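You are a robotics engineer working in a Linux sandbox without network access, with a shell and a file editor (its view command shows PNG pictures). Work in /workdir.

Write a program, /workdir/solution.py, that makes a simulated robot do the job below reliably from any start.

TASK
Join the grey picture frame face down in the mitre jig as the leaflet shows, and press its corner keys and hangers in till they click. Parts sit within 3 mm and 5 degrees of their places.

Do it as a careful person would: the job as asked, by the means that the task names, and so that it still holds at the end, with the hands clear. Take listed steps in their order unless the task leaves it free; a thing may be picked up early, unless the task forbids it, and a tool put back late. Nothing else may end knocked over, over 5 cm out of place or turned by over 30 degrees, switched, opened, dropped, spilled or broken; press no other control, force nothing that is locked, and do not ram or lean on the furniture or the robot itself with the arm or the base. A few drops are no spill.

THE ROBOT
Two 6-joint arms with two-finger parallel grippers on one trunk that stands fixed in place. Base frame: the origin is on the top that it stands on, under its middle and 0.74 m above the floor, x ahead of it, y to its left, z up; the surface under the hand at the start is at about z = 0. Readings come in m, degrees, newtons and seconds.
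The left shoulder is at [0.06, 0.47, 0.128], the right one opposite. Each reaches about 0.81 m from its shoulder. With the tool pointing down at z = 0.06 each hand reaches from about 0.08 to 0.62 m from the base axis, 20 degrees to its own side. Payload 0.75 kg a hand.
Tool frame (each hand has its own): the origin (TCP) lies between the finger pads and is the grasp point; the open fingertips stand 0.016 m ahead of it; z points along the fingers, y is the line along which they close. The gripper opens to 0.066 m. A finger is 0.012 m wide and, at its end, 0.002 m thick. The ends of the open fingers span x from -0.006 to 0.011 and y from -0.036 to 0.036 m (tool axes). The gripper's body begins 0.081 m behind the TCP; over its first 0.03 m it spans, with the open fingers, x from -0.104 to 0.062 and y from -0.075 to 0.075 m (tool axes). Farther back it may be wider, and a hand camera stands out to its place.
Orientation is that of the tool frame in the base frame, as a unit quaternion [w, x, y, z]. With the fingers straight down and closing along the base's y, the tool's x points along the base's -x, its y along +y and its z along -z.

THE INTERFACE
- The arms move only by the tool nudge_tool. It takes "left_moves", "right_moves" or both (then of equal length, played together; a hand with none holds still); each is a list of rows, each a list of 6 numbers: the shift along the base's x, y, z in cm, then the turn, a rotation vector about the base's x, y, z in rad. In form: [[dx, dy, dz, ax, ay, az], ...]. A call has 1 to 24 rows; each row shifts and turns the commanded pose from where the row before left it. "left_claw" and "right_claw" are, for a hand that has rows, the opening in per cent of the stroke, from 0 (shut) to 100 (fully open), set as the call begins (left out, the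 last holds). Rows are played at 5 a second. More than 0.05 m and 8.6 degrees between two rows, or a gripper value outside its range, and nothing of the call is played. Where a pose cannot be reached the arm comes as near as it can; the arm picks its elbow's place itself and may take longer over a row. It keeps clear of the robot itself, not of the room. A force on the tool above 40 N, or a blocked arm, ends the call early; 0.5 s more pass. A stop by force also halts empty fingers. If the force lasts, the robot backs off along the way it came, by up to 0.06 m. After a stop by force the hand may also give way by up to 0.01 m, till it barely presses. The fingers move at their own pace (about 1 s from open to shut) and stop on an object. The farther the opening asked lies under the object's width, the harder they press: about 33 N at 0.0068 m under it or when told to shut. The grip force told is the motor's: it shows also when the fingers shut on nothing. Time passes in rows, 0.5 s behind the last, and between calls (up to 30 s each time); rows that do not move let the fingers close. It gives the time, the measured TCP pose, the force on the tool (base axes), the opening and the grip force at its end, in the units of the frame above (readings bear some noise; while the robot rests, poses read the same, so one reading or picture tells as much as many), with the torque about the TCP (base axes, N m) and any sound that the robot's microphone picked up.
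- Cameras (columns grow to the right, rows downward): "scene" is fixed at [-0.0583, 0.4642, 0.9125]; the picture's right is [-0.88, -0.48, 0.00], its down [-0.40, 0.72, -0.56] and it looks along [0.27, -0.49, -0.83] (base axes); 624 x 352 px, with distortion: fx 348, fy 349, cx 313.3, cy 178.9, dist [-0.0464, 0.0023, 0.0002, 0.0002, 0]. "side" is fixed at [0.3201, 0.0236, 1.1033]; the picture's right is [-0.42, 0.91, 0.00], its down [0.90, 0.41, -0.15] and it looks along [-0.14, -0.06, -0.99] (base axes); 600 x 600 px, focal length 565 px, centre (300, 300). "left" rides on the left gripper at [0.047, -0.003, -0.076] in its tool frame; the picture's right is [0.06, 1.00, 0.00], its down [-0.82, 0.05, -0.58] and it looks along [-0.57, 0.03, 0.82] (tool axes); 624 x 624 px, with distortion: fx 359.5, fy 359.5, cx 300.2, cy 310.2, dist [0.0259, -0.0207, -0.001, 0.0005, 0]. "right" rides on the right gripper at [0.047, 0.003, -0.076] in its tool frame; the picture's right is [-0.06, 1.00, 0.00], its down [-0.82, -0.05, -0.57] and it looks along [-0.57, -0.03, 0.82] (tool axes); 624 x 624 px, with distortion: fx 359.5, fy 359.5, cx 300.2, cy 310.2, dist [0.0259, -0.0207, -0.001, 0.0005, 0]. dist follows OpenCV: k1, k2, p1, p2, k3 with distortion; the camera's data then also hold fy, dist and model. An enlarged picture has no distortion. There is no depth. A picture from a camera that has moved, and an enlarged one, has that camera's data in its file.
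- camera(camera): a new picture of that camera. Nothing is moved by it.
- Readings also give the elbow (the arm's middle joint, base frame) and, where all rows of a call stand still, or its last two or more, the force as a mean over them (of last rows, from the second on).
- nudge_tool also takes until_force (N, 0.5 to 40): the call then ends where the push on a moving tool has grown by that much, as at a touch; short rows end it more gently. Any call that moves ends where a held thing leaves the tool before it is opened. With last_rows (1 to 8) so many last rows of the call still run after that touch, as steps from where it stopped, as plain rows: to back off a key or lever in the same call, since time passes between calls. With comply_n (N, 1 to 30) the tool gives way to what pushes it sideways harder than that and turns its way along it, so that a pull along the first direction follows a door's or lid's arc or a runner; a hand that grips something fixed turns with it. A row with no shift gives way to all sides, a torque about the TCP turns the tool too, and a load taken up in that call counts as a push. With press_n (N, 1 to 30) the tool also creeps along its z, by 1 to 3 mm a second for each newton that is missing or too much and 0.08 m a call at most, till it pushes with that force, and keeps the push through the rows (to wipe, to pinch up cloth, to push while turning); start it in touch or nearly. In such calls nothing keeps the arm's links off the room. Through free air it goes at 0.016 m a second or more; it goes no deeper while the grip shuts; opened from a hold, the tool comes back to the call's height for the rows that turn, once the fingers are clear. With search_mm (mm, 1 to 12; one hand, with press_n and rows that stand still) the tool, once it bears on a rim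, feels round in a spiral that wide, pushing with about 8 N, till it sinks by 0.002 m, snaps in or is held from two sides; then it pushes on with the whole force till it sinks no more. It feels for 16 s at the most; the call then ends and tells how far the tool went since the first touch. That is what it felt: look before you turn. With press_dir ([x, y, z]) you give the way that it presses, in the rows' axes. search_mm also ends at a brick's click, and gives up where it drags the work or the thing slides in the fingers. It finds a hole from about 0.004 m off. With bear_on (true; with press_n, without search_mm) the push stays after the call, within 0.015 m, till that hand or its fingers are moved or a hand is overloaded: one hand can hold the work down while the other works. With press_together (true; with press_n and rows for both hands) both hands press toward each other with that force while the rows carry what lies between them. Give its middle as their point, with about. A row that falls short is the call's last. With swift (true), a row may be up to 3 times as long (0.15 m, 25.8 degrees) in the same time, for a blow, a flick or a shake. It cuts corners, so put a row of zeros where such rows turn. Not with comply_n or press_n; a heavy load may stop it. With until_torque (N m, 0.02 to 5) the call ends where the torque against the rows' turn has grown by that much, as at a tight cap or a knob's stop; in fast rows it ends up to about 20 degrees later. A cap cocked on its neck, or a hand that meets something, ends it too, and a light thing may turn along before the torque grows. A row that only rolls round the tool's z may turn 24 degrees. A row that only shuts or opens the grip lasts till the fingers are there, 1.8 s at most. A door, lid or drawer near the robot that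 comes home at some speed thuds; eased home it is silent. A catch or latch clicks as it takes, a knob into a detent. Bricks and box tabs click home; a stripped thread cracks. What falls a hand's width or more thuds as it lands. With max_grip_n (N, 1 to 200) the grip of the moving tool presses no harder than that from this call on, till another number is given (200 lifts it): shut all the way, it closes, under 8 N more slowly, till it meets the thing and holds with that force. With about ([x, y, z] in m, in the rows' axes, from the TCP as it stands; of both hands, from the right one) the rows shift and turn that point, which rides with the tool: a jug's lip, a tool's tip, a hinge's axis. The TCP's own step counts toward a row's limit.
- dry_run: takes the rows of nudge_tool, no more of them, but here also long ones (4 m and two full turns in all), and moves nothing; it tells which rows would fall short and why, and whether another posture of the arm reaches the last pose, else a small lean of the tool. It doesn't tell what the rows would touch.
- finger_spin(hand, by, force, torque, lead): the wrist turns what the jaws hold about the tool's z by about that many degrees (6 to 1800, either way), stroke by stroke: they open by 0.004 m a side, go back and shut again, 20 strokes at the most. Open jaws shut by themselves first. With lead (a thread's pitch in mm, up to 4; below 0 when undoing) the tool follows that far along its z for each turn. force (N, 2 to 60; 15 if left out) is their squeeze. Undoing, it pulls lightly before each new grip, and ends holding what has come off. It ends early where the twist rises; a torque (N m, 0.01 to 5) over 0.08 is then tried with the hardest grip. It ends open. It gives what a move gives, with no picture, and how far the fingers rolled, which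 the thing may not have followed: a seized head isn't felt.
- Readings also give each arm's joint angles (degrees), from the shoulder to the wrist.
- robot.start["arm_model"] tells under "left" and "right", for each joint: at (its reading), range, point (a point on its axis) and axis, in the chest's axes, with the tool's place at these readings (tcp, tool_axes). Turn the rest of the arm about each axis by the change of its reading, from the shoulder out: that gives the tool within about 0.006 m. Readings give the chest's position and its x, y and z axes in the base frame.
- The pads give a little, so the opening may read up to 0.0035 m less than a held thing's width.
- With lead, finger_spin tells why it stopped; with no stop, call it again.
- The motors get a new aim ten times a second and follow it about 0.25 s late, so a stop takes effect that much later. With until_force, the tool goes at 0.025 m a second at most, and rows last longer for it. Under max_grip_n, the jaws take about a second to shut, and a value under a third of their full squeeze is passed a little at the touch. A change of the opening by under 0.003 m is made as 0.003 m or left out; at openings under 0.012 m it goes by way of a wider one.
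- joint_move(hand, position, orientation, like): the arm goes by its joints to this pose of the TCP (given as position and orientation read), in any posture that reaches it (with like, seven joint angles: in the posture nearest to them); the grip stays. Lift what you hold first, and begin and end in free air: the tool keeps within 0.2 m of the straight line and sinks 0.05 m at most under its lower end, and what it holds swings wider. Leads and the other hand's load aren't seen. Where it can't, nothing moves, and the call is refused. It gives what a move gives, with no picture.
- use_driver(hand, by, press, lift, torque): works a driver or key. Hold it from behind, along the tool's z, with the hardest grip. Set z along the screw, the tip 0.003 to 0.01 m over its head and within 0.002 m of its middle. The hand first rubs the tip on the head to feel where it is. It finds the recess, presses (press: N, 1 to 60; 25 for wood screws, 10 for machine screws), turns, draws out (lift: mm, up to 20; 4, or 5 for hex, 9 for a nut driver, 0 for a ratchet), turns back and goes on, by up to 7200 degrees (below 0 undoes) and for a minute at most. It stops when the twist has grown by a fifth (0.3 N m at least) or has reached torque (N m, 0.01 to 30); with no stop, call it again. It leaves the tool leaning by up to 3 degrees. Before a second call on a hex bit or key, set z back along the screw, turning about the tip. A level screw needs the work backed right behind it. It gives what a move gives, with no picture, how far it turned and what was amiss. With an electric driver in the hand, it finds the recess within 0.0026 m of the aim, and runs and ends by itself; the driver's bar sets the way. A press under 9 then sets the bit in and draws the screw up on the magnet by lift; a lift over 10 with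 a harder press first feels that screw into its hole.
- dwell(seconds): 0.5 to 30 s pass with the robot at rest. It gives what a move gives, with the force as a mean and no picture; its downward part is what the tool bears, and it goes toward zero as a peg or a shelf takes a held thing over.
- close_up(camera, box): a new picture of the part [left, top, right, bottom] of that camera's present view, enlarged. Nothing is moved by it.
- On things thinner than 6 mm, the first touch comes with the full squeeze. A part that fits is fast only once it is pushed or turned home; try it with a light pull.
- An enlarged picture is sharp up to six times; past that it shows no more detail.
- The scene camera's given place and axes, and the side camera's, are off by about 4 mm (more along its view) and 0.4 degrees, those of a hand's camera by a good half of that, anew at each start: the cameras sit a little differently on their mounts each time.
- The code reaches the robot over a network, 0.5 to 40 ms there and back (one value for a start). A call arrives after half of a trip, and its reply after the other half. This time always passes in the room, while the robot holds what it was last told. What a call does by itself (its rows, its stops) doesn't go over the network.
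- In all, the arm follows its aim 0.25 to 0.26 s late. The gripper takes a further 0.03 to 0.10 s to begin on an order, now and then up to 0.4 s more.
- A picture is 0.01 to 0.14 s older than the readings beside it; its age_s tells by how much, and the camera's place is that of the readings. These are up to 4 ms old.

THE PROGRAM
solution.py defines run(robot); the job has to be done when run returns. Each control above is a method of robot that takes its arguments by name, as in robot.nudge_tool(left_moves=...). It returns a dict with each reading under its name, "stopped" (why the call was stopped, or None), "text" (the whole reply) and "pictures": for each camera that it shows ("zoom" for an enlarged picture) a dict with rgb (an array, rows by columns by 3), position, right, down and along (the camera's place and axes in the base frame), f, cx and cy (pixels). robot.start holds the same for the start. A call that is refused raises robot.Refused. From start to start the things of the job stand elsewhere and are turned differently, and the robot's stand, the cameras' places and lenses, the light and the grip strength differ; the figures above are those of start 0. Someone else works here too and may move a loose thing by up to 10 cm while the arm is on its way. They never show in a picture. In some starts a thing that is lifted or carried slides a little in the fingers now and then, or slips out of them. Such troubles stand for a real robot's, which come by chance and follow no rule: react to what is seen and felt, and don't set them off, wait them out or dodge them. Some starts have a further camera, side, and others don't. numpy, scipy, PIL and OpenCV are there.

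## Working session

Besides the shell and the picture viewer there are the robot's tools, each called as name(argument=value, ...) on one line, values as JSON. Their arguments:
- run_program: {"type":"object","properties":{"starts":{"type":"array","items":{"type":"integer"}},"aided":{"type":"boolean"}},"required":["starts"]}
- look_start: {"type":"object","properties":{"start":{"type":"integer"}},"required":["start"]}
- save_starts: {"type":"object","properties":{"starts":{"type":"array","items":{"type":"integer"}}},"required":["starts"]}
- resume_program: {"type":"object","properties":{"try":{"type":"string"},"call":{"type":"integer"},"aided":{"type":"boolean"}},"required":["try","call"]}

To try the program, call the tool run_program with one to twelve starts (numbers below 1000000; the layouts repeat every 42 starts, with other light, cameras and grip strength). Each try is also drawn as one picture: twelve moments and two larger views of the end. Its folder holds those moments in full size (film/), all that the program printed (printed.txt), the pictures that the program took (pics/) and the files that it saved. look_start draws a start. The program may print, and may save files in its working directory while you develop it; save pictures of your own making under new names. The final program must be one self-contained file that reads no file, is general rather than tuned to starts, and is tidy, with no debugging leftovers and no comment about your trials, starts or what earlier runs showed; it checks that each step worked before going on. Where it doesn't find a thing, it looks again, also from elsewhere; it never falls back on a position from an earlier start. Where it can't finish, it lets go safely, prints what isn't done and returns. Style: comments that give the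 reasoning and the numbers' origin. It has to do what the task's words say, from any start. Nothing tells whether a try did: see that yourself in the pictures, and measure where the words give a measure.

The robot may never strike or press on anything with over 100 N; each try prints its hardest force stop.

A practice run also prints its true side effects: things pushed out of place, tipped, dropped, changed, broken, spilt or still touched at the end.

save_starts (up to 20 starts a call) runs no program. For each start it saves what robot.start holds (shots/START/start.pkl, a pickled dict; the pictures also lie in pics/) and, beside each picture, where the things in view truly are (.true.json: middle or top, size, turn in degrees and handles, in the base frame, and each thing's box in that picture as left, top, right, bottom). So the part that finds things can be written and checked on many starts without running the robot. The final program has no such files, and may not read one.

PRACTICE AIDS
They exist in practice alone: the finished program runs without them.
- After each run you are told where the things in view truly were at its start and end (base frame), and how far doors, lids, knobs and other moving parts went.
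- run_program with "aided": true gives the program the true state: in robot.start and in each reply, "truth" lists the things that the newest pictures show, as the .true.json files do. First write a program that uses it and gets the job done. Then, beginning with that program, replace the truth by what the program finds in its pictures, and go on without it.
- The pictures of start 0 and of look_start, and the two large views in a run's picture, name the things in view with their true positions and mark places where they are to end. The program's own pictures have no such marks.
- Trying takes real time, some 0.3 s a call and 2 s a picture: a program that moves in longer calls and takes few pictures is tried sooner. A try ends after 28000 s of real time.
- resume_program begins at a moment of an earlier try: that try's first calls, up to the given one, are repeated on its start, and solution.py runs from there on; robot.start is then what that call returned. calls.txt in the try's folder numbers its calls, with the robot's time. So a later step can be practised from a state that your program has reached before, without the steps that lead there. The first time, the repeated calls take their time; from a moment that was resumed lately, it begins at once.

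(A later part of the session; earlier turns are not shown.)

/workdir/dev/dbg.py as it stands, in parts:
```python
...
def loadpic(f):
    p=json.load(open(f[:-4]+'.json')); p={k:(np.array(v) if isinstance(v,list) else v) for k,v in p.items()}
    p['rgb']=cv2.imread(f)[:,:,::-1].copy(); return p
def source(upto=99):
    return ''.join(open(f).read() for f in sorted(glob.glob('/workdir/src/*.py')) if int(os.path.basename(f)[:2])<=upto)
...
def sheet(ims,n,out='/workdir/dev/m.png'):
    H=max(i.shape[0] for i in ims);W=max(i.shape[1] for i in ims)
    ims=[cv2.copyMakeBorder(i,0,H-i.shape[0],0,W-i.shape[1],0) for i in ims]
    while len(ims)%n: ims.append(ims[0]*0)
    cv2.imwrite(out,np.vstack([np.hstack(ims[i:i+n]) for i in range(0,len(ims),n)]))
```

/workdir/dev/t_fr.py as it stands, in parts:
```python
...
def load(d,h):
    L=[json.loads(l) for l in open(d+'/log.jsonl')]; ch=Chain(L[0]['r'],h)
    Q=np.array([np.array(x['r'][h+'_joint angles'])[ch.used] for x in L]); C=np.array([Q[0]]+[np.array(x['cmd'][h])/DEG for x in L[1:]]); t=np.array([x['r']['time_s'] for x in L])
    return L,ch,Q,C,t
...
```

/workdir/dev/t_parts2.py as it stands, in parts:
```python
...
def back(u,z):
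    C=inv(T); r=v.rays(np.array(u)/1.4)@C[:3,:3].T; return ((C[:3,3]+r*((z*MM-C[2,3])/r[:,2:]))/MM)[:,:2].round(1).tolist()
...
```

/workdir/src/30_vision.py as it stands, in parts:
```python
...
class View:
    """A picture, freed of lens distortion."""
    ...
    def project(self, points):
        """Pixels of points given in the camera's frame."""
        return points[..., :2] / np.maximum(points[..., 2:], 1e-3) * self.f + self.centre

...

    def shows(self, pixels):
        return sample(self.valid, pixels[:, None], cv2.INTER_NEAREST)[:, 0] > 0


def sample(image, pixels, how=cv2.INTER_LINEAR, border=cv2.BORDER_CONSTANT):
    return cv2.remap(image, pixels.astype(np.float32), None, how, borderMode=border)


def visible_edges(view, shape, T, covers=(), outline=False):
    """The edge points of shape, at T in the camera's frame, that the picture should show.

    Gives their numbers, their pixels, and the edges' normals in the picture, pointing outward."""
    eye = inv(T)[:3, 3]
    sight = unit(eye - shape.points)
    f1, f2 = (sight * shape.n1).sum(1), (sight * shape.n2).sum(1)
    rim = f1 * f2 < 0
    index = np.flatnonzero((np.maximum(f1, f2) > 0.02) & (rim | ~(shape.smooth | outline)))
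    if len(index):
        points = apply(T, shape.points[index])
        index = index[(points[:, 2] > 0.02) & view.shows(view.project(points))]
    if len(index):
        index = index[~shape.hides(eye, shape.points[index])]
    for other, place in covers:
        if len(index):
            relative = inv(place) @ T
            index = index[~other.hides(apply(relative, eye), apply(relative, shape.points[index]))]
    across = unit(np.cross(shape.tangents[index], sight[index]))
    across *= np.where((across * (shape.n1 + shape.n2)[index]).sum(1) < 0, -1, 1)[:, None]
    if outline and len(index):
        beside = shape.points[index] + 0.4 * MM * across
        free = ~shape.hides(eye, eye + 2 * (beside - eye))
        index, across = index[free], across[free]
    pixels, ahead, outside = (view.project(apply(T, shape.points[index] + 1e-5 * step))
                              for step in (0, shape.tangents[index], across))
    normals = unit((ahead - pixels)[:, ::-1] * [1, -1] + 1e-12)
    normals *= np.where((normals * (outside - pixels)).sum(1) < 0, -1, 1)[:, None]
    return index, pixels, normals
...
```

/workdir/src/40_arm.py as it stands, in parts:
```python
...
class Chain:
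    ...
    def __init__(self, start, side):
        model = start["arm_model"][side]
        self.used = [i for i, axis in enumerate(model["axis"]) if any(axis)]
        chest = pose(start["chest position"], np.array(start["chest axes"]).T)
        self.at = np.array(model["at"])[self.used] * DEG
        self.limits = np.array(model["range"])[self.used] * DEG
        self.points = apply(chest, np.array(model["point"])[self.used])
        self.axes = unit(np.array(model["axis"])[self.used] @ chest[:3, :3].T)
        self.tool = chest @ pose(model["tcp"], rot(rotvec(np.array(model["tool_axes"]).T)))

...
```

View /workdir/dev/m.png

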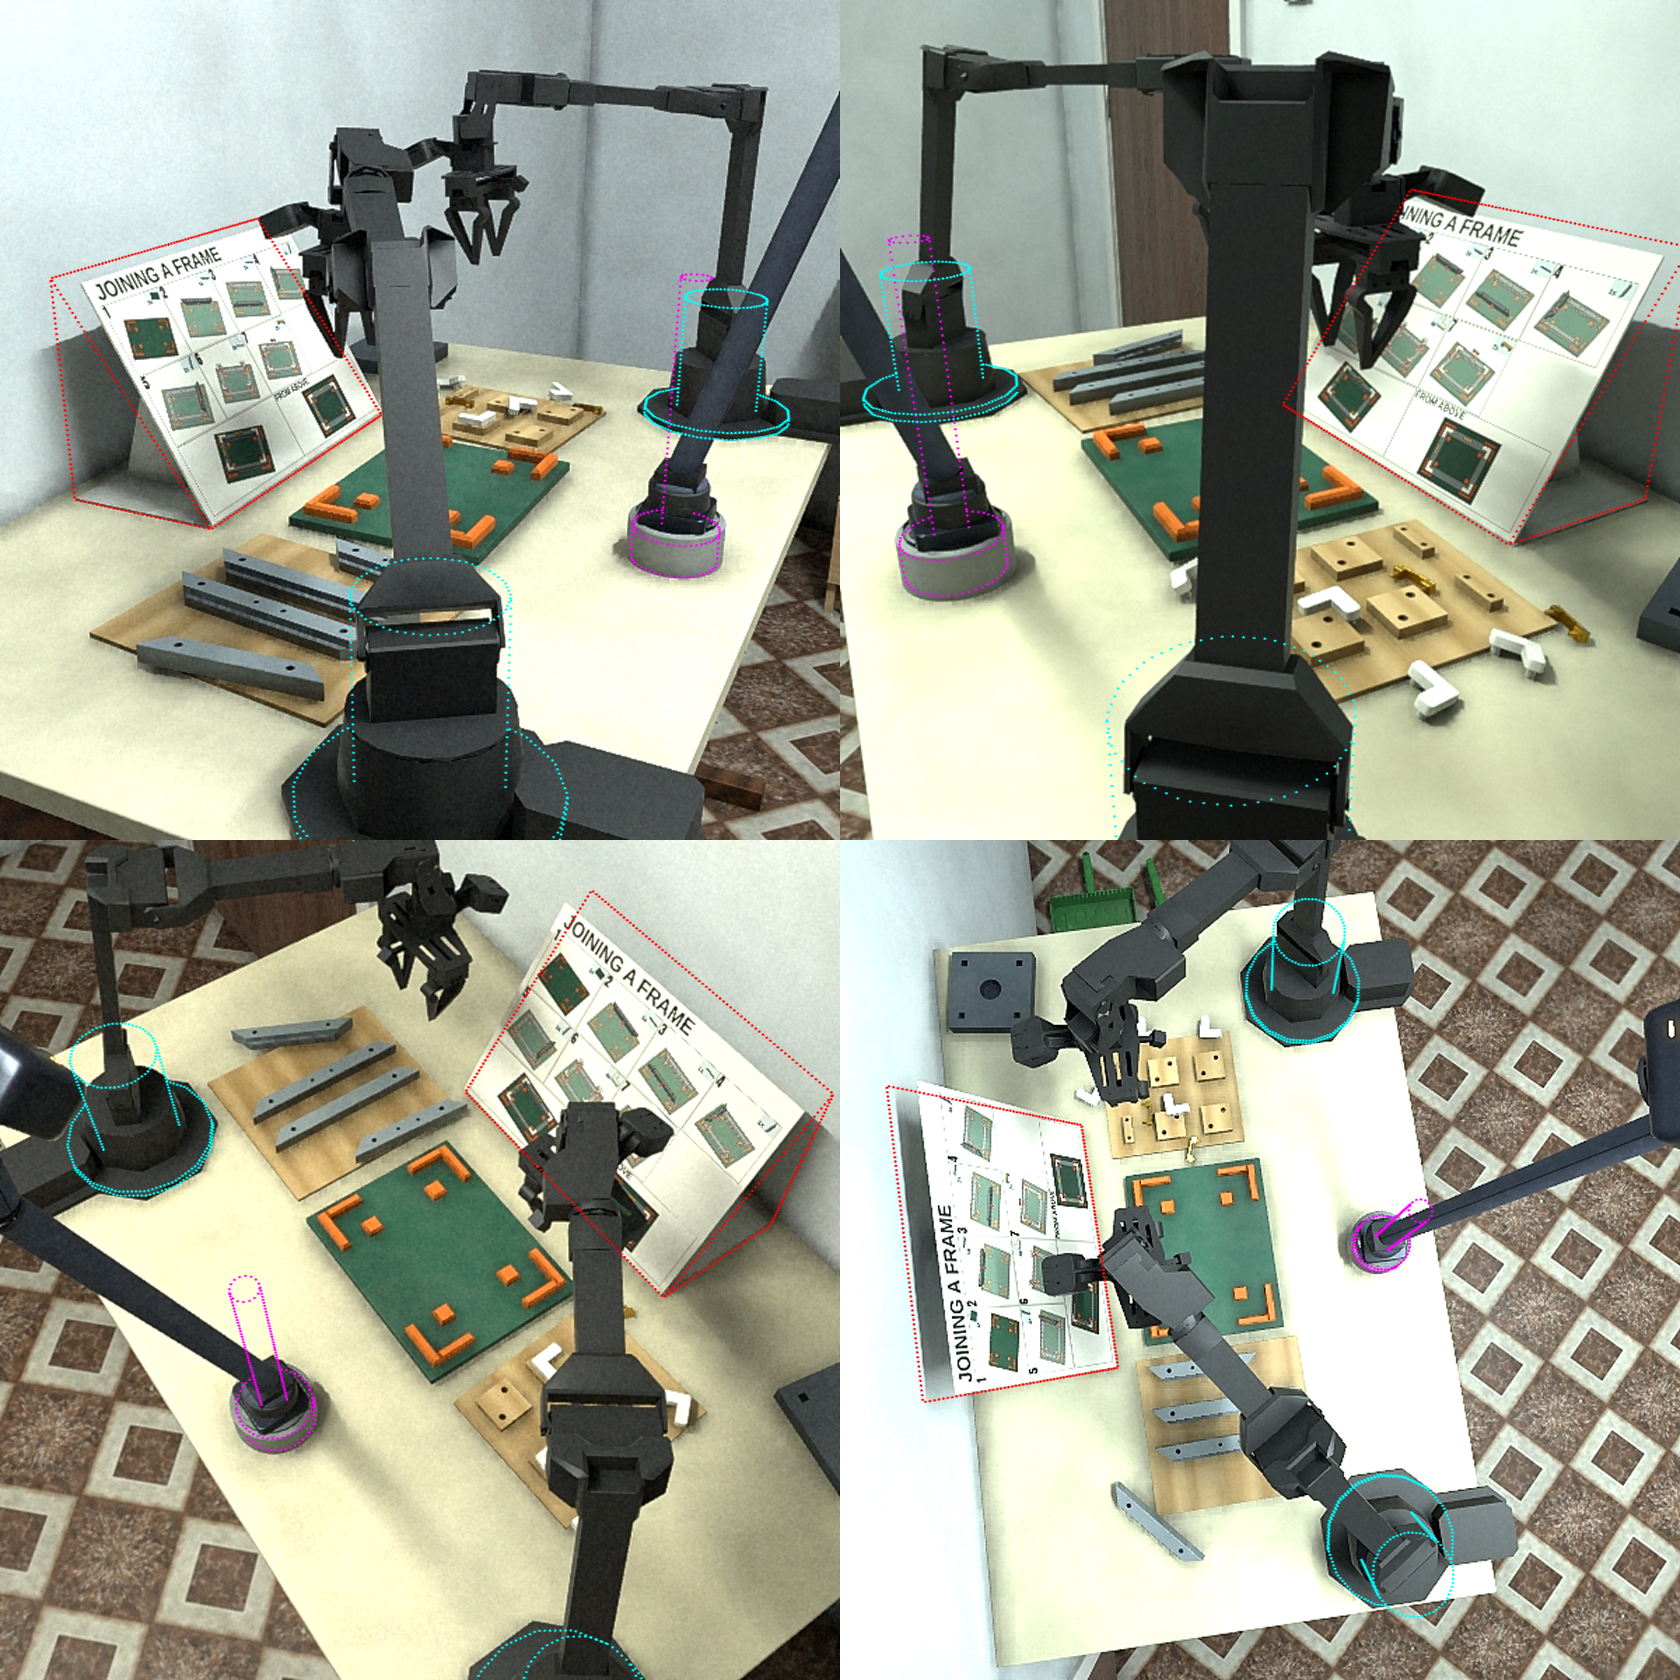

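View /workdir/dev/m2.png

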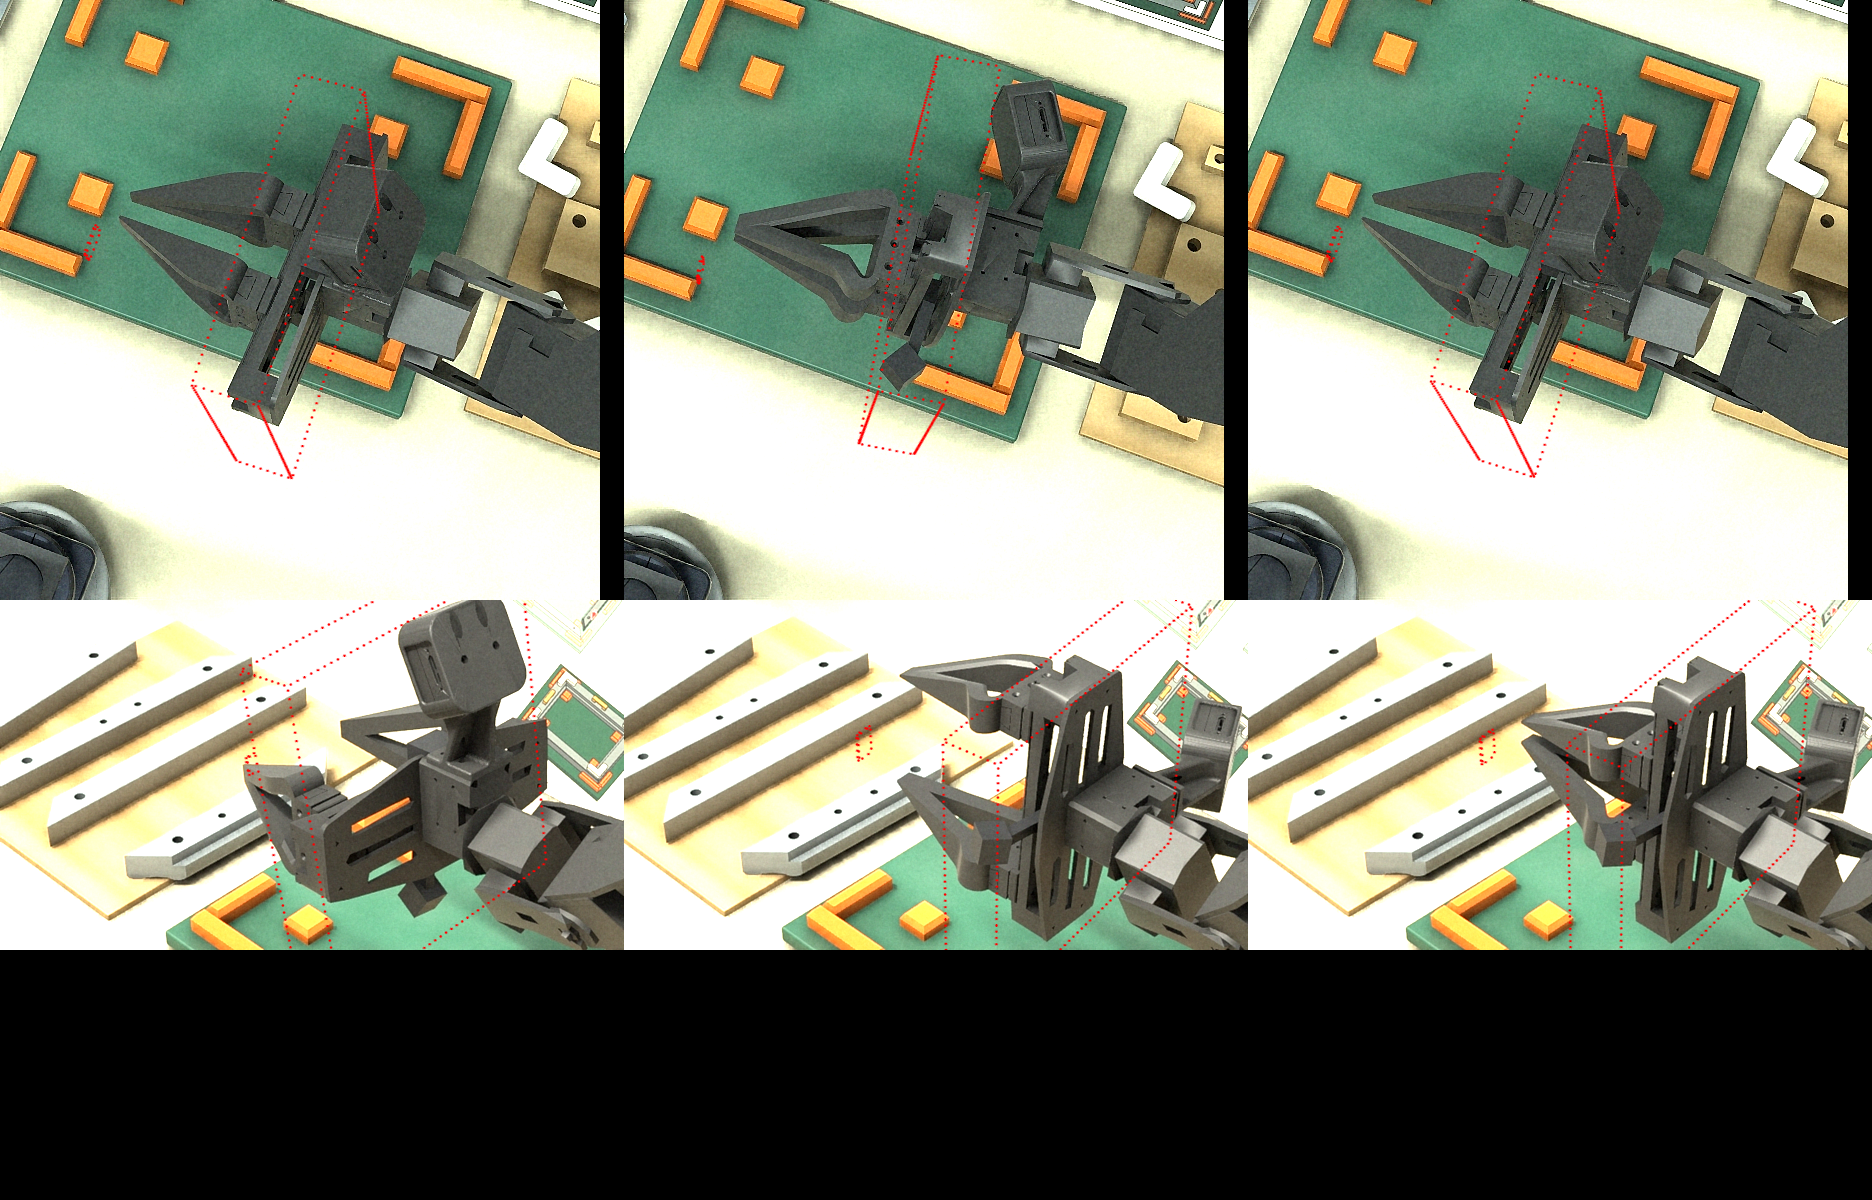

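```bash
cd /workdir; cp -r src src_old; cat > src/10_geometry.py <<'E'
import itertools

import cv2
import numpy as np
from scipy.linalg import block_diag
from scipy.spatial import ConvexHull
from scipy.spatial.transform import Rotation

MM = 1e-3
DEG = np.pi / 180
X, Y, Z = np.eye(3)


class Trouble(Exception):
    """A step did not work; the job looks again and takes it up from what it finds."""


# ----------------------------------------------------------------------------- rigid motions
# A pose is a 4 x 4 matrix. A small change of it is (shift, rotation vector) in its own frame.

def norm(v):
    return np.linalg.norm(v, axis=-1)


def unit(v):
    return v / norm(v)[..., None]


def rot(vector):
    return cv2.Rodrigues(np.asarray(vector, float))[0]


def about(axis, angles):
    """Rotation matrices about one axis, for an array of angles."""
    K, angles = skew(axis), np.asarray(angles)[..., None, None]
    return np.eye(3) + np.sin(angles) * K + (1 - np.cos(angles)) * (K @ K)


def rotvec(matrix):
    return Rotation.from_matrix(matrix[:3, :3]).as_rotvec()


def angle(matrix):
    return np.arccos(np.clip((np.trace(matrix[:3, :3]) - 1) / 2, -1, 1))


def pose(position=(0, 0, 0), rotation=np.eye(3)):
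    T = np.zeros(np.broadcast_shapes(np.shape(position)[:-1], rotation.shape[:-2]) + (4, 4))
    T[..., :3, :3], T[..., :3, 3], T[..., 3, 3] = rotation, position, 1
    return T


def placed(x, y, z, yaw=0):
    """A level pose, from millimetres and degrees."""
    return pose(np.array([x, y, z]) * MM, about(Z, yaw * DEG))


def inv(T):
    return pose(-T[:3, :3].T @ T[:3, 3], T[:3, :3].T)


def apply(T, points):
    points = np.asarray(points)
    return points @ T[..., :3, :3].swapaxes(-1, -2) + (T[..., None, :3, 3] if T.ndim > 2 else T[:3, 3])


def shifted(T, shift):
    return pose(T[..., :3, 3] + shift, T[..., :3, :3])


def motion(change):
    return pose(change[:3], rot(change[3:]))


def difference(T, reference):
    """The change that takes reference to T."""
    D = inv(reference) @ T
    return np.r_[D[:3, 3], rotvec(D)]


def skew(v):
    return np.array([[0, -v[2], v[1]], [v[2], 0, -v[0]], [-v[1], v[0], 0]])


def adjoint(T):
    """Carries a small change from T's own frame to the frame that T is given in."""
    R = T[:3, :3]
    return np.block([[R, skew(T[:3, 3]) @ R], [np.zeros((3, 3)), R]])


def spread(shift, turn, frame=np.eye(4)):
    """Covariance of a pose that is unsure by so many mm and degrees along and about frame's axes."""
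    A = adjoint(frame) * np.r_[np.ones(3) * shift * MM, np.ones(3) * turn * DEG]
    return A @ A.T
E
cat > src/20_shapes.py <<'E'


# ----------------------------------------------------------------------------- shapes

class Shape:
    """A union of convex solids (in mm), with points strung along its edges to match to pictures.

    The bulk solids hide things and are in the way like the others, but their edges aren't used."""

    def __init__(self, solids, spacing, holes=(), bulk=()):
        self.solids = [np.asarray(s, float) * MM for s in (*solids, *bulk)]
        self.faces, rows = [], []
        for index, corners in enumerate(self.solids):
            hull = ConvexHull(corners)
            self.faces.append(np.unique(hull.equations.round(7), axis=0))
            for i, j in ((i, j) for i, near in enumerate(hull.neighbors) for j in near if i < j):
                n1, n2 = hull.equations[[i, j], :3]
                if n1 @ n2 < 0.9999 and index < len(solids):
                    a, b = corners[np.intersect1d(hull.simplices[i], hull.simplices[j])]
                    count = max(1, round(norm(b - a) / (spacing * MM)))
                    rows += [[*(a + (b - a) * (k + 0.5) / count), *unit(b - a), *n1, *n2]
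                             for k in range(count)]
        self.planes = np.vstack(self.faces)
        self.first = np.cumsum([0] + [len(f) for f in self.faces[:-1]])
        self.corners = np.vstack(self.solids)
        self.middle = (self.corners.min(0) + self.corners.max(0)) / 2
        self.radius = norm(self.corners - self.middle).max()
        self.holes = np.reshape([place for place, _ in holes], (-1, 3)) * MM
        rows = np.array(rows)
        rims = [[(x + radius * np.cos(a)) * MM, (y + radius * np.sin(a)) * MM, z * MM,
                 -np.sin(a), np.cos(a), 0, *Z, *Z]
                for (x, y, z), radius in holes for a in np.arange(20) * np.pi / 10]
        rows = np.vstack([rows[self._real_edges(rows)], *rims])
        self.points, self.tangents, self.n1, self.n2 = np.split(rows, 4, axis=1)
        # The facets that stand for a round surface show only where they form the outline.
        self.smooth = (self.n1 * self.n2).sum(1) > np.cos(25 * DEG)
        self.smooth[len(rows) - len(rims):] = False

    def _real_edges(self, rows):
        """Drops edge points buried in another solid, and seams where two solids lie flush."""
        points, tangents, n1, n2 = np.split(rows, 4, axis=1)
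        keep = self.distance(points) > -0.01 * MM
        for own, other in ((n1, n2), (n2, n1)):
            onward = np.cross(tangents, own)
            beyond = points + 0.3 * MM * onward * np.sign((onward * other).sum(1))[:, None]
            keep &= ~((self.distance(beyond - 0.01 * MM * own) < 0)
                      & (self.distance(beyond + 0.01 * MM * own) > 0))
        once = np.unique(points.round(5), axis=0, return_index=True)[1]
        return keep & np.isin(np.arange(len(rows)), once)

    def distance(self, points):
        """Signed distance from the surface; beside an edge it errs on the near side."""
        heights = points @ self.planes[:, :3].T + self.planes[:, 3]
        return np.maximum.reduceat(heights, self.first, axis=-1).min(-1)

    def hides(self, eye, points, margin=-0.05 * MM):
        """Which points have the shape, grown by margin, between themselves and the eye."""
        sight = points - eye
        hidden = norm(np.cross(unit(sight), self.middle - eye)) < self.radius + 2 * MM
        if hidden.any():
            height = self.planes[:, :3] @ eye + self.planes[:, 3] - margin
            slope = sight[hidden] @ self.planes[:, :3].T + 1e-12
            crossing = -height / slope
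            enter = np.maximum.reduceat(np.where(slope < 0, crossing, 0), self.first, axis=1)
            leave = np.minimum.reduceat(np.where(slope > 0, crossing, 1), self.first, axis=1)
            hidden[hidden] = (np.maximum(enter, 0) < np.minimum(leave, 1)).any(1)
        return hidden


def box(x, y, z):
    return list(itertools.product(x, y, z))


def prism(outline, z):
    return [(x, y, h) for x, y in outline for h in z]


def turned(x, y, profile):
    """A round solid about a vertical line; profile lists (radius, z)."""
    return [(x + r * np.cos(a), y + r * np.sin(a), z)
            for r, z in profile for a in np.arange(16) * np.pi / 8]


def rounded(width, depth, r):
    """The outline of a rectangle from the origin, with round corners."""
    centres = (width - r, depth - r), (r, depth - r), (r, r), (width - r, r)
    return [(x + r * np.cos(a), y + r * np.sin(a))
            for k, (x, y) in enumerate(centres) for a in (k + np.arange(5) / 4) * np.pi / 2]
E
cat > src/25_models.py <<'E'


# ----------------------------------------------------------------------------- the things
# All sizes are in mm, measured by fitting these shapes to enlarged pictures of the things.

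SIGNS = list(itertools.product((1, -1), (1, -1)))


def moulding(length, drilled):
    """x runs along it, y towards the rebate, and z = 0 is its back, where the holes are."""
    def mitred(y0, y1):
        return [(s * (length / 2 - 14 - y), y) for s in (1, -1) for y in (y0, y1)]
    holes = [((s * (length / 2 - 36), -3, 0), 3.75) for s in (1, -1)]
    holes += [((s * 16, -3, 0), 2.7) for s in (1, -1) if drilled]
    return Shape([prism(mitred(-14, 8), (-20, 0)), prism(mitred(8, 14), (-20, -8))], 2.5, holes)


def stop(x, y, top):
    """One of the jig's orange stops; its chamfer leads a moulding in from 2.5 mm off."""
    (x0, x1), (y0, y1) = sorted(x), sorted(y)
    return box(x, y, (14, top - 4)) + box((x0 + 2.5, x1 - 2.5), (y0 + 2.5, y1 - 2.5), (top,))


JIG = Shape([s for a, b in SIGNS for s in (stop((a * 90.4, a * 102.4), (b * 70.4, b * 132.4), 27),
                                           stop((a * 40.4, a * 90.4), (b * 120.4, b * 132.4), 27),
                                           stop((a * 39.4, a * 61.4), (b * 69.4, b * 91.4), 24))],
            3, bulk=[box((-115, 115), (-145, 145), (0, 14))])

# The leaflet's steps 2 to 5: name, shape, and place in the jig, with the long edge outward.
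MOULDINGS = [("drilled long moulding", moulding(240, True), placed(76, 0, 34, 90)),
             ("plain long moulding", moulding(240, False), placed(-76, 0, 34, -90)),
             ("drilled short moulding", moulding(180, True), placed(0, 106, 34, 180)),
             ("plain short moulding", moulding(180, False), placed(0, -106, 34, 0))]

# A key's origin is its outer corner, a hanger's its middle; z = 0 rests on the frame's back.
# The key's edges are bevelled, so its outline is that of a body 0.45 mm thinner each way.
KEY_PINS, HANGER_PINS = np.array([(32, 7, 0), (7, 32, 0)]), np.array([(16, 0, 0), (-16, 0, 0)])
KEY = Shape([prism(rounded(39, 14, 3.75), (0.45, 8.55)), prism(rounded(14, 39, 3.75), (0.45, 8.55)),
             *(turned(x, y, [(3.45, 0.45), (3.45, -6.2), (2.5, -8.7)]) for x, y, _ in KEY_PINS)], 1.3)
HANGER = Shape([box((-21, 21), (-4.8, 4.8), (6.25, 8.3)),
                *(box((s * 21, s * 11.2), (-4.8, 4.8), (0, 6.25)) for s in (1, -1)),
                *(turned(x, y, [(2.4, 0), (2.4, -6.1), (1.3, -8.6)]) for x, y, _ in HANGER_PINS)], 1.2)

MOULDING_BOARD = Shape([box((-135, 135), (-125, 125), (0, 6))], 4)
KEY_BLOCKS, HANGER_BLOCKS = list(itertools.product((8, -72), (57.5, -38))), [(80.5, 55), (80.5, -40)]
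FITTINGS_BOARD = Shape(
    [box((-115, 115), (-100, 100), (0, 6)),
     *(box((x - 24, x + 24), (y - 24, y + 24), (6, 17)) for x, y in KEY_BLOCKS),
     *(box((x - 7, x + 7), (y - 24, y + 24), (6, 17)) for x, y in HANGER_BLOCKS)], 3,
    [*(((x + s, y + s, 17), 4.2) for x, y in KEY_BLOCKS for s in (12.5, -12.5)),
     *(((x, y + s, 17), 3.2) for x, y in HANGER_BLOCKS for s in (16, -16))])

# The leaflet's origin is the middle of its foot; it leans back by 30 degrees.
LEAFLET = Shape([[(x + back, y, z) for x, z in ((0, 1), (152, 265)) for back in (0, 2) for y in (-210, 210)]], 6)
PLINTH = Shape([box((-70, 70), (-70, 70), (0, 24))], 4)

# The robot's own standing parts, in the base frame: the camera pole's foot and the arms' bases.
STANDS = Shape([turned(0, 0, [(55, 0), (55, 45), (35, 130)]),
                *(turned(60, y, profile) for y in (470, -470)
                  for profile in ([(110, 0), (110, 15)], [(65, 0), (65, 190)]))], 20)

# The hand's frame has the tool's axes, and its origin midway between the two fingertips.
TIP = placed(3, 0, 16)
STROKE = 66 * MM


def finger(side):
    """A wedge, 10 mm wide at its tip; side is the sign of its y."""
    def section(back):
        return box((-5 - 0.357 * back, 5 + 0.196 * back),
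                   (side * 0.098 * back, side * (1.66 + 0.448 * back)), (-back,))
    return section(0) + section(66), box((-28, 29), (side * 6, side * 33), (-52, -84))


def fingers(opening):
    return [np.add(solid, (0, side * opening / MM / 2, 0)) for side in (1, -1) for solid in finger(side)]


# The rest of the hand: the fingers' rail, the camera, the housing opposite it, and the wrist.
HAND_BODY = [box((-30, 28), (-75, 75), (-97, -118)), box((35, 59), (-14, 14), (-84, -110)),
             box((-107, -30), (-24, 24), (-108, -150)), box((-38, 32), (-35, 35), (-118, -240))]
E
python3 - <<'E'
s=open('/workdir/src/30_vision.py').read()
s=s.replace('''    def shows(self, pixels):
        return sample(self.valid, pixels[:, None], cv2.INTER_NEAREST)[:, 0] > 0
''','''    def shows(self, pixels):
        return sample(self.valid, pixels[:, None], cv2.INTER_NEAREST)[:, 0] > 0

    def silhouette(self, solids, T, grow=0):
        """The pixels covered by convex solids that stand at T in the camera's frame."""
        image = np.zeros_like(self.valid)
        for corners in solids:
            points = apply(T, corners)
            points = points[points[:, 2] > 0.005]
            if len(points) > 2:
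                outline = cv2.convexHull((self.project(points) * 8).round().astype(np.int32))
                cv2.fillConvexPoly(image, outline, 1, shift=3)
        return cv2.dilate(image, np.ones((2 * grow + 1,) * 2)) > 0
''')
s=s.replace('''    for other, place in covers:
        if len(index):
            relative = inv(place) @ T
            index = index[~other.hides(apply(relative, eye), apply(relative, shape.points[index]))]
''','''    for other, place in covers:
        relative = inv(place) @ T
        index = index[~other.hides(apply(relative, eye), apply(relative, shape.points[index]))]
''')
s=s.replace('''    if len(index):
        index = index[~shape.hides(eye, shape.points[index])]
''','''    index = index[~shape.hides(eye, shape.points[index])]
''')
s=s.replace("    if outline and len(index):","    if outline:")
open('/workdir/src/30_vision.py','w').write(s)
E
cat > src/40_chain.py <<'E'


# ----------------------------------------------------------------------------- an arm's geometry

class Chain:
    """Waist, shoulder, elbow and a three-axis wrist, sized from the robot's own description.

    The left arm is the right one's mirror image; here the angles of both count the same way."""

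    def __init__(self, start, side):
        model = start["arm_model"][side]
        _, shoulder, _, elbow, _, wrist, _ = np.array(model["point"])
        self.shoulder = shoulder + start["chest position"]
        self.upper, self.fore = norm(elbow - shoulder), norm(wrist - elbow)
        self.hand = norm(model["tcp"] - wrist)
        # The upper arm is cranked: at a reading of zero it leans forward by this much.
        outward = np.cross(model["axis"][1], Z) @ (elbow - shoulder)
        self.crank = np.arctan2(outward, (elbow - shoulder)[2]) - model["at"][1] * DEG
        self.limits = np.delete(model["range"], 2, axis=0) * DEG

    def links(self, q):
        """The tool's pose at joint angles q (one set or many), the elbow's place and the wrist's."""
        waist = about(Z, q[..., 0])
        elbow = self.shoulder + (waist @ about(Y, q[..., 1] + self.crank))[..., 2] * self.upper
        forearm = waist @ about(Y, q[..., 1] + q[..., 2])
        wrist = elbow + forearm[..., 2] * self.fore
        R = forearm @ about(Z, q[..., 3]) @ about(Y, q[..., 4]) @ about(Z, q[..., 5])
        return pose(wrist + R[..., 2] * self.hand, R), elbow, wrist

    def forward(self, q):
        return self.links(q)[0]

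    def jacobian(self, q):
        """The change of the tool's pose, in its own frame, for a turn of each joint."""
        T = self.forward(q)
        return np.array([difference(U, T) for U in self.forward(q + 1e-5 * np.eye(6))]).T / 1e-5

    def joints(self, T):
        """The elbow-up angles for a tool pose (or many); the arm is straight if it's too far."""
        x, y, z = np.moveaxis(T[..., :3, 3] - T[..., :3, 2] * self.hand - self.shoulder, -1, 0)
        bend = np.arccos(np.clip((x * x + y * y + z * z - self.upper ** 2 - self.fore ** 2)
                                 / (2 * self.upper * self.fore), -1, 1))
        lean = np.arctan2(np.hypot(x, y), z) - np.arctan2(self.fore * np.sin(bend),
                                                          self.upper + self.fore * np.cos(bend))
        waist = np.arctan2(y, x)
        W = (about(Z, waist) @ about(Y, lean + bend)).swapaxes(-1, -2) @ T[..., :3, :3]
        return np.stack([waist, lean - self.crank, bend + self.crank, np.arctan2(W[..., 1, 2], W[..., 0, 2]),
                         np.arccos(np.clip(W[..., 2, 2], -1, 1)), np.arctan2(W[..., 2, 1], -W[..., 2, 0])], -1)

    def leverage(self, q):
        """How far (m) the arm's weight hangs out from the shoulder, the elbow and two wrist axes."""
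        T, elbow, wrist = self.links(q)
        outward = about(Z, q[..., 0])[..., 0]
        forearm = about(Z, q[..., 0]) @ about(Y, q[..., 1] + q[..., 2])
        pitch_axis = (forearm @ about(Z, q[..., 3]))[..., 1]
        hang = 0.09 * T[..., :3, 2]
        turning = np.cross(hang, -Z)
        return np.stack([((wrist + hang / 2 - self.shoulder) * outward).sum(-1),
                         ((wrist + hang / 2 - elbow) * outward).sum(-1),
                         (turning * forearm[..., 2]).sum(-1), (turning * pitch_axis).sum(-1)], -1)
E
rm src/40_arm.py; cd dev; cat > t_cal.py <<'E'
from dbg import *
exec(source(40)); np.set_printoptions(precision=2,suppress=True,linewidth=190)
import pickle,time
def tool(r,h):
    q=r[h+'_orientation']; return pose(r[h+'_position'],Rotation.from_quat([*q[1:],q[0]]).as_matrix())
MOUNT={'left':pose(np.array([47,-2.8,-76])*MM,rot(np.array([-28.08,-26.44,83.63])*DEG)),'right':pose(np.array([47,2.8,-76])*MM,rot(np.array([-26.88,-28.54,90.22])*DEG))}
if __name__=='__main__':
  for s in(0,2,5):
    d=f'/workdir/runs/007_start{s}/'; L=[json.loads(l) for l in open(d+'log.jsonl')]
    for h in('left','right'):
        ch=Chain(L[0]['r'],h); A=[];B=[]
        for x in L:
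            if 'left_position' in x['r']:
                last=x['r']; q=ch.joints(tool(last,h)); B.append(q/DEG-np.delete(last[h+'_joint angles'],2)*([-1,1,1,-1,1,-1] if h=='left' else 1))
            elif x['kw'].get('camera')==h and x['name']=='camera':
                p=json.load(open(d+'my/%04d_%s.json'%(x['n'],h))); C=pose(p['position'],np.array([p['right'],p['down'],p['along']]).T); M=inv(tool(last,h))@C; A.append(np.r_[M[:3,3]/MM,rotvec(M)/DEG])
        print(s,h,len(A),np.mean(A,0),np.std(A,0),'q',np.mean(B,0),np.std(B,0))
  print(p, ch.crank/DEG,ch.upper,ch.fore,ch.hand)
  ims=[]
  d='/workdir/runs/008_start9/my/'
  for n,w in((6,66),(12,40),(18,20),(27,0)):
    v=View(loadpic(d+'%04d_right.png'%n)); T=inv(shifted(MOUNT['right'],np.array([-.3,1.47,1.3])*MM))@TIP
    m=v.silhouette([f*MM for f in fingers(w*MM)],T); im=np.clip(v.rgb[:,:,::-1]*1.6,0,255).astype('u1'); cs,_=cv2.findContours(m.astype('u1'),cv2.RETR_LIST,cv2.CHAIN_APPROX_NONE); cv2.drawContours(im,cs,-1,(0,0,255)); ims.append(im)
  sheet(ims,2)
E
python3 t_cal.py
```

```text
0 left 34 [ 47.17  -2.7  -75.38 -28.11 -26.43  83.58] [0.36 0.31 0.18 0.05 0.06 0.04] q [ 0.02 -0.02  0.02 -0.02 -0.05 -0.01] [0.04 0.04 0.07 0.05 0.07 0.07]
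0 right 34 [ 46.52   2.97 -77.49 -26.89 -28.54  90.15] [0.76 0.77 0.27 0.07 0.05 0.05] q [ 0.02  0.    0.03  0.01 -0.06  0.05] [0.06 0.04 0.05 0.05 0.06 0.06]
2 left 34 [ 46.94  -2.81 -75.4  -28.09 -26.43  83.61] [0.26 0.32 0.15 0.05 0.05 0.06] q [ 0.01 -0.01  0.01 -0.01 -0.04 -0.05] [0.04 0.05 0.05 0.06 0.06 0.07]
2 right 34 [ 46.67   2.82 -77.08 -26.87 -28.52  90.18] [0.66 0.76 0.22 0.04 0.05 0.05] q [ 0.01 -0.01  0.01  0.01 -0.02  0.04] [0.04 0.04 0.06 0.05 0.06 0.06]
5 left 34 [ 47.05  -2.65 -75.34 -28.1  -26.41  83.47] [0.31 0.25 0.15 0.08 0.05 0.05] q [-0.02 -0.01 -0.01  0.01 -0.03 -0.07] [0.05 0.05 0.07 0.06 0.07 0.06]
5 right 34 [ 46.62   3.22 -77.34 -26.86 -28.47  90.07] [0.84 0.52 0.22 0.05 0.07 0.05] q [-0.05 -0.03  0.02  0.02 -0.03  0.02] [0.05 0.04 0.04 0.06 0.06 0.04]
{'position': [0.3825, -0.2134, 0.1336], 'right': [-0.6428, -0.6938, 0.3248], 'down': [-0.4765, 0.694, 0.5396], 'along': [-0.5999, 0.1921, -0.7767], 'f': 359.5, 'cx': 300.2, 'cy': 310.2, 'fy': 359.5, 'dist': [0.0259, -0.0207, -0.001, 0.0005, 0.0], 'model': 'radial', 'age_s': 0.044} 11.227260818599902 0.30583730969258804 0.30004762955237624 0.19970763630867996
```

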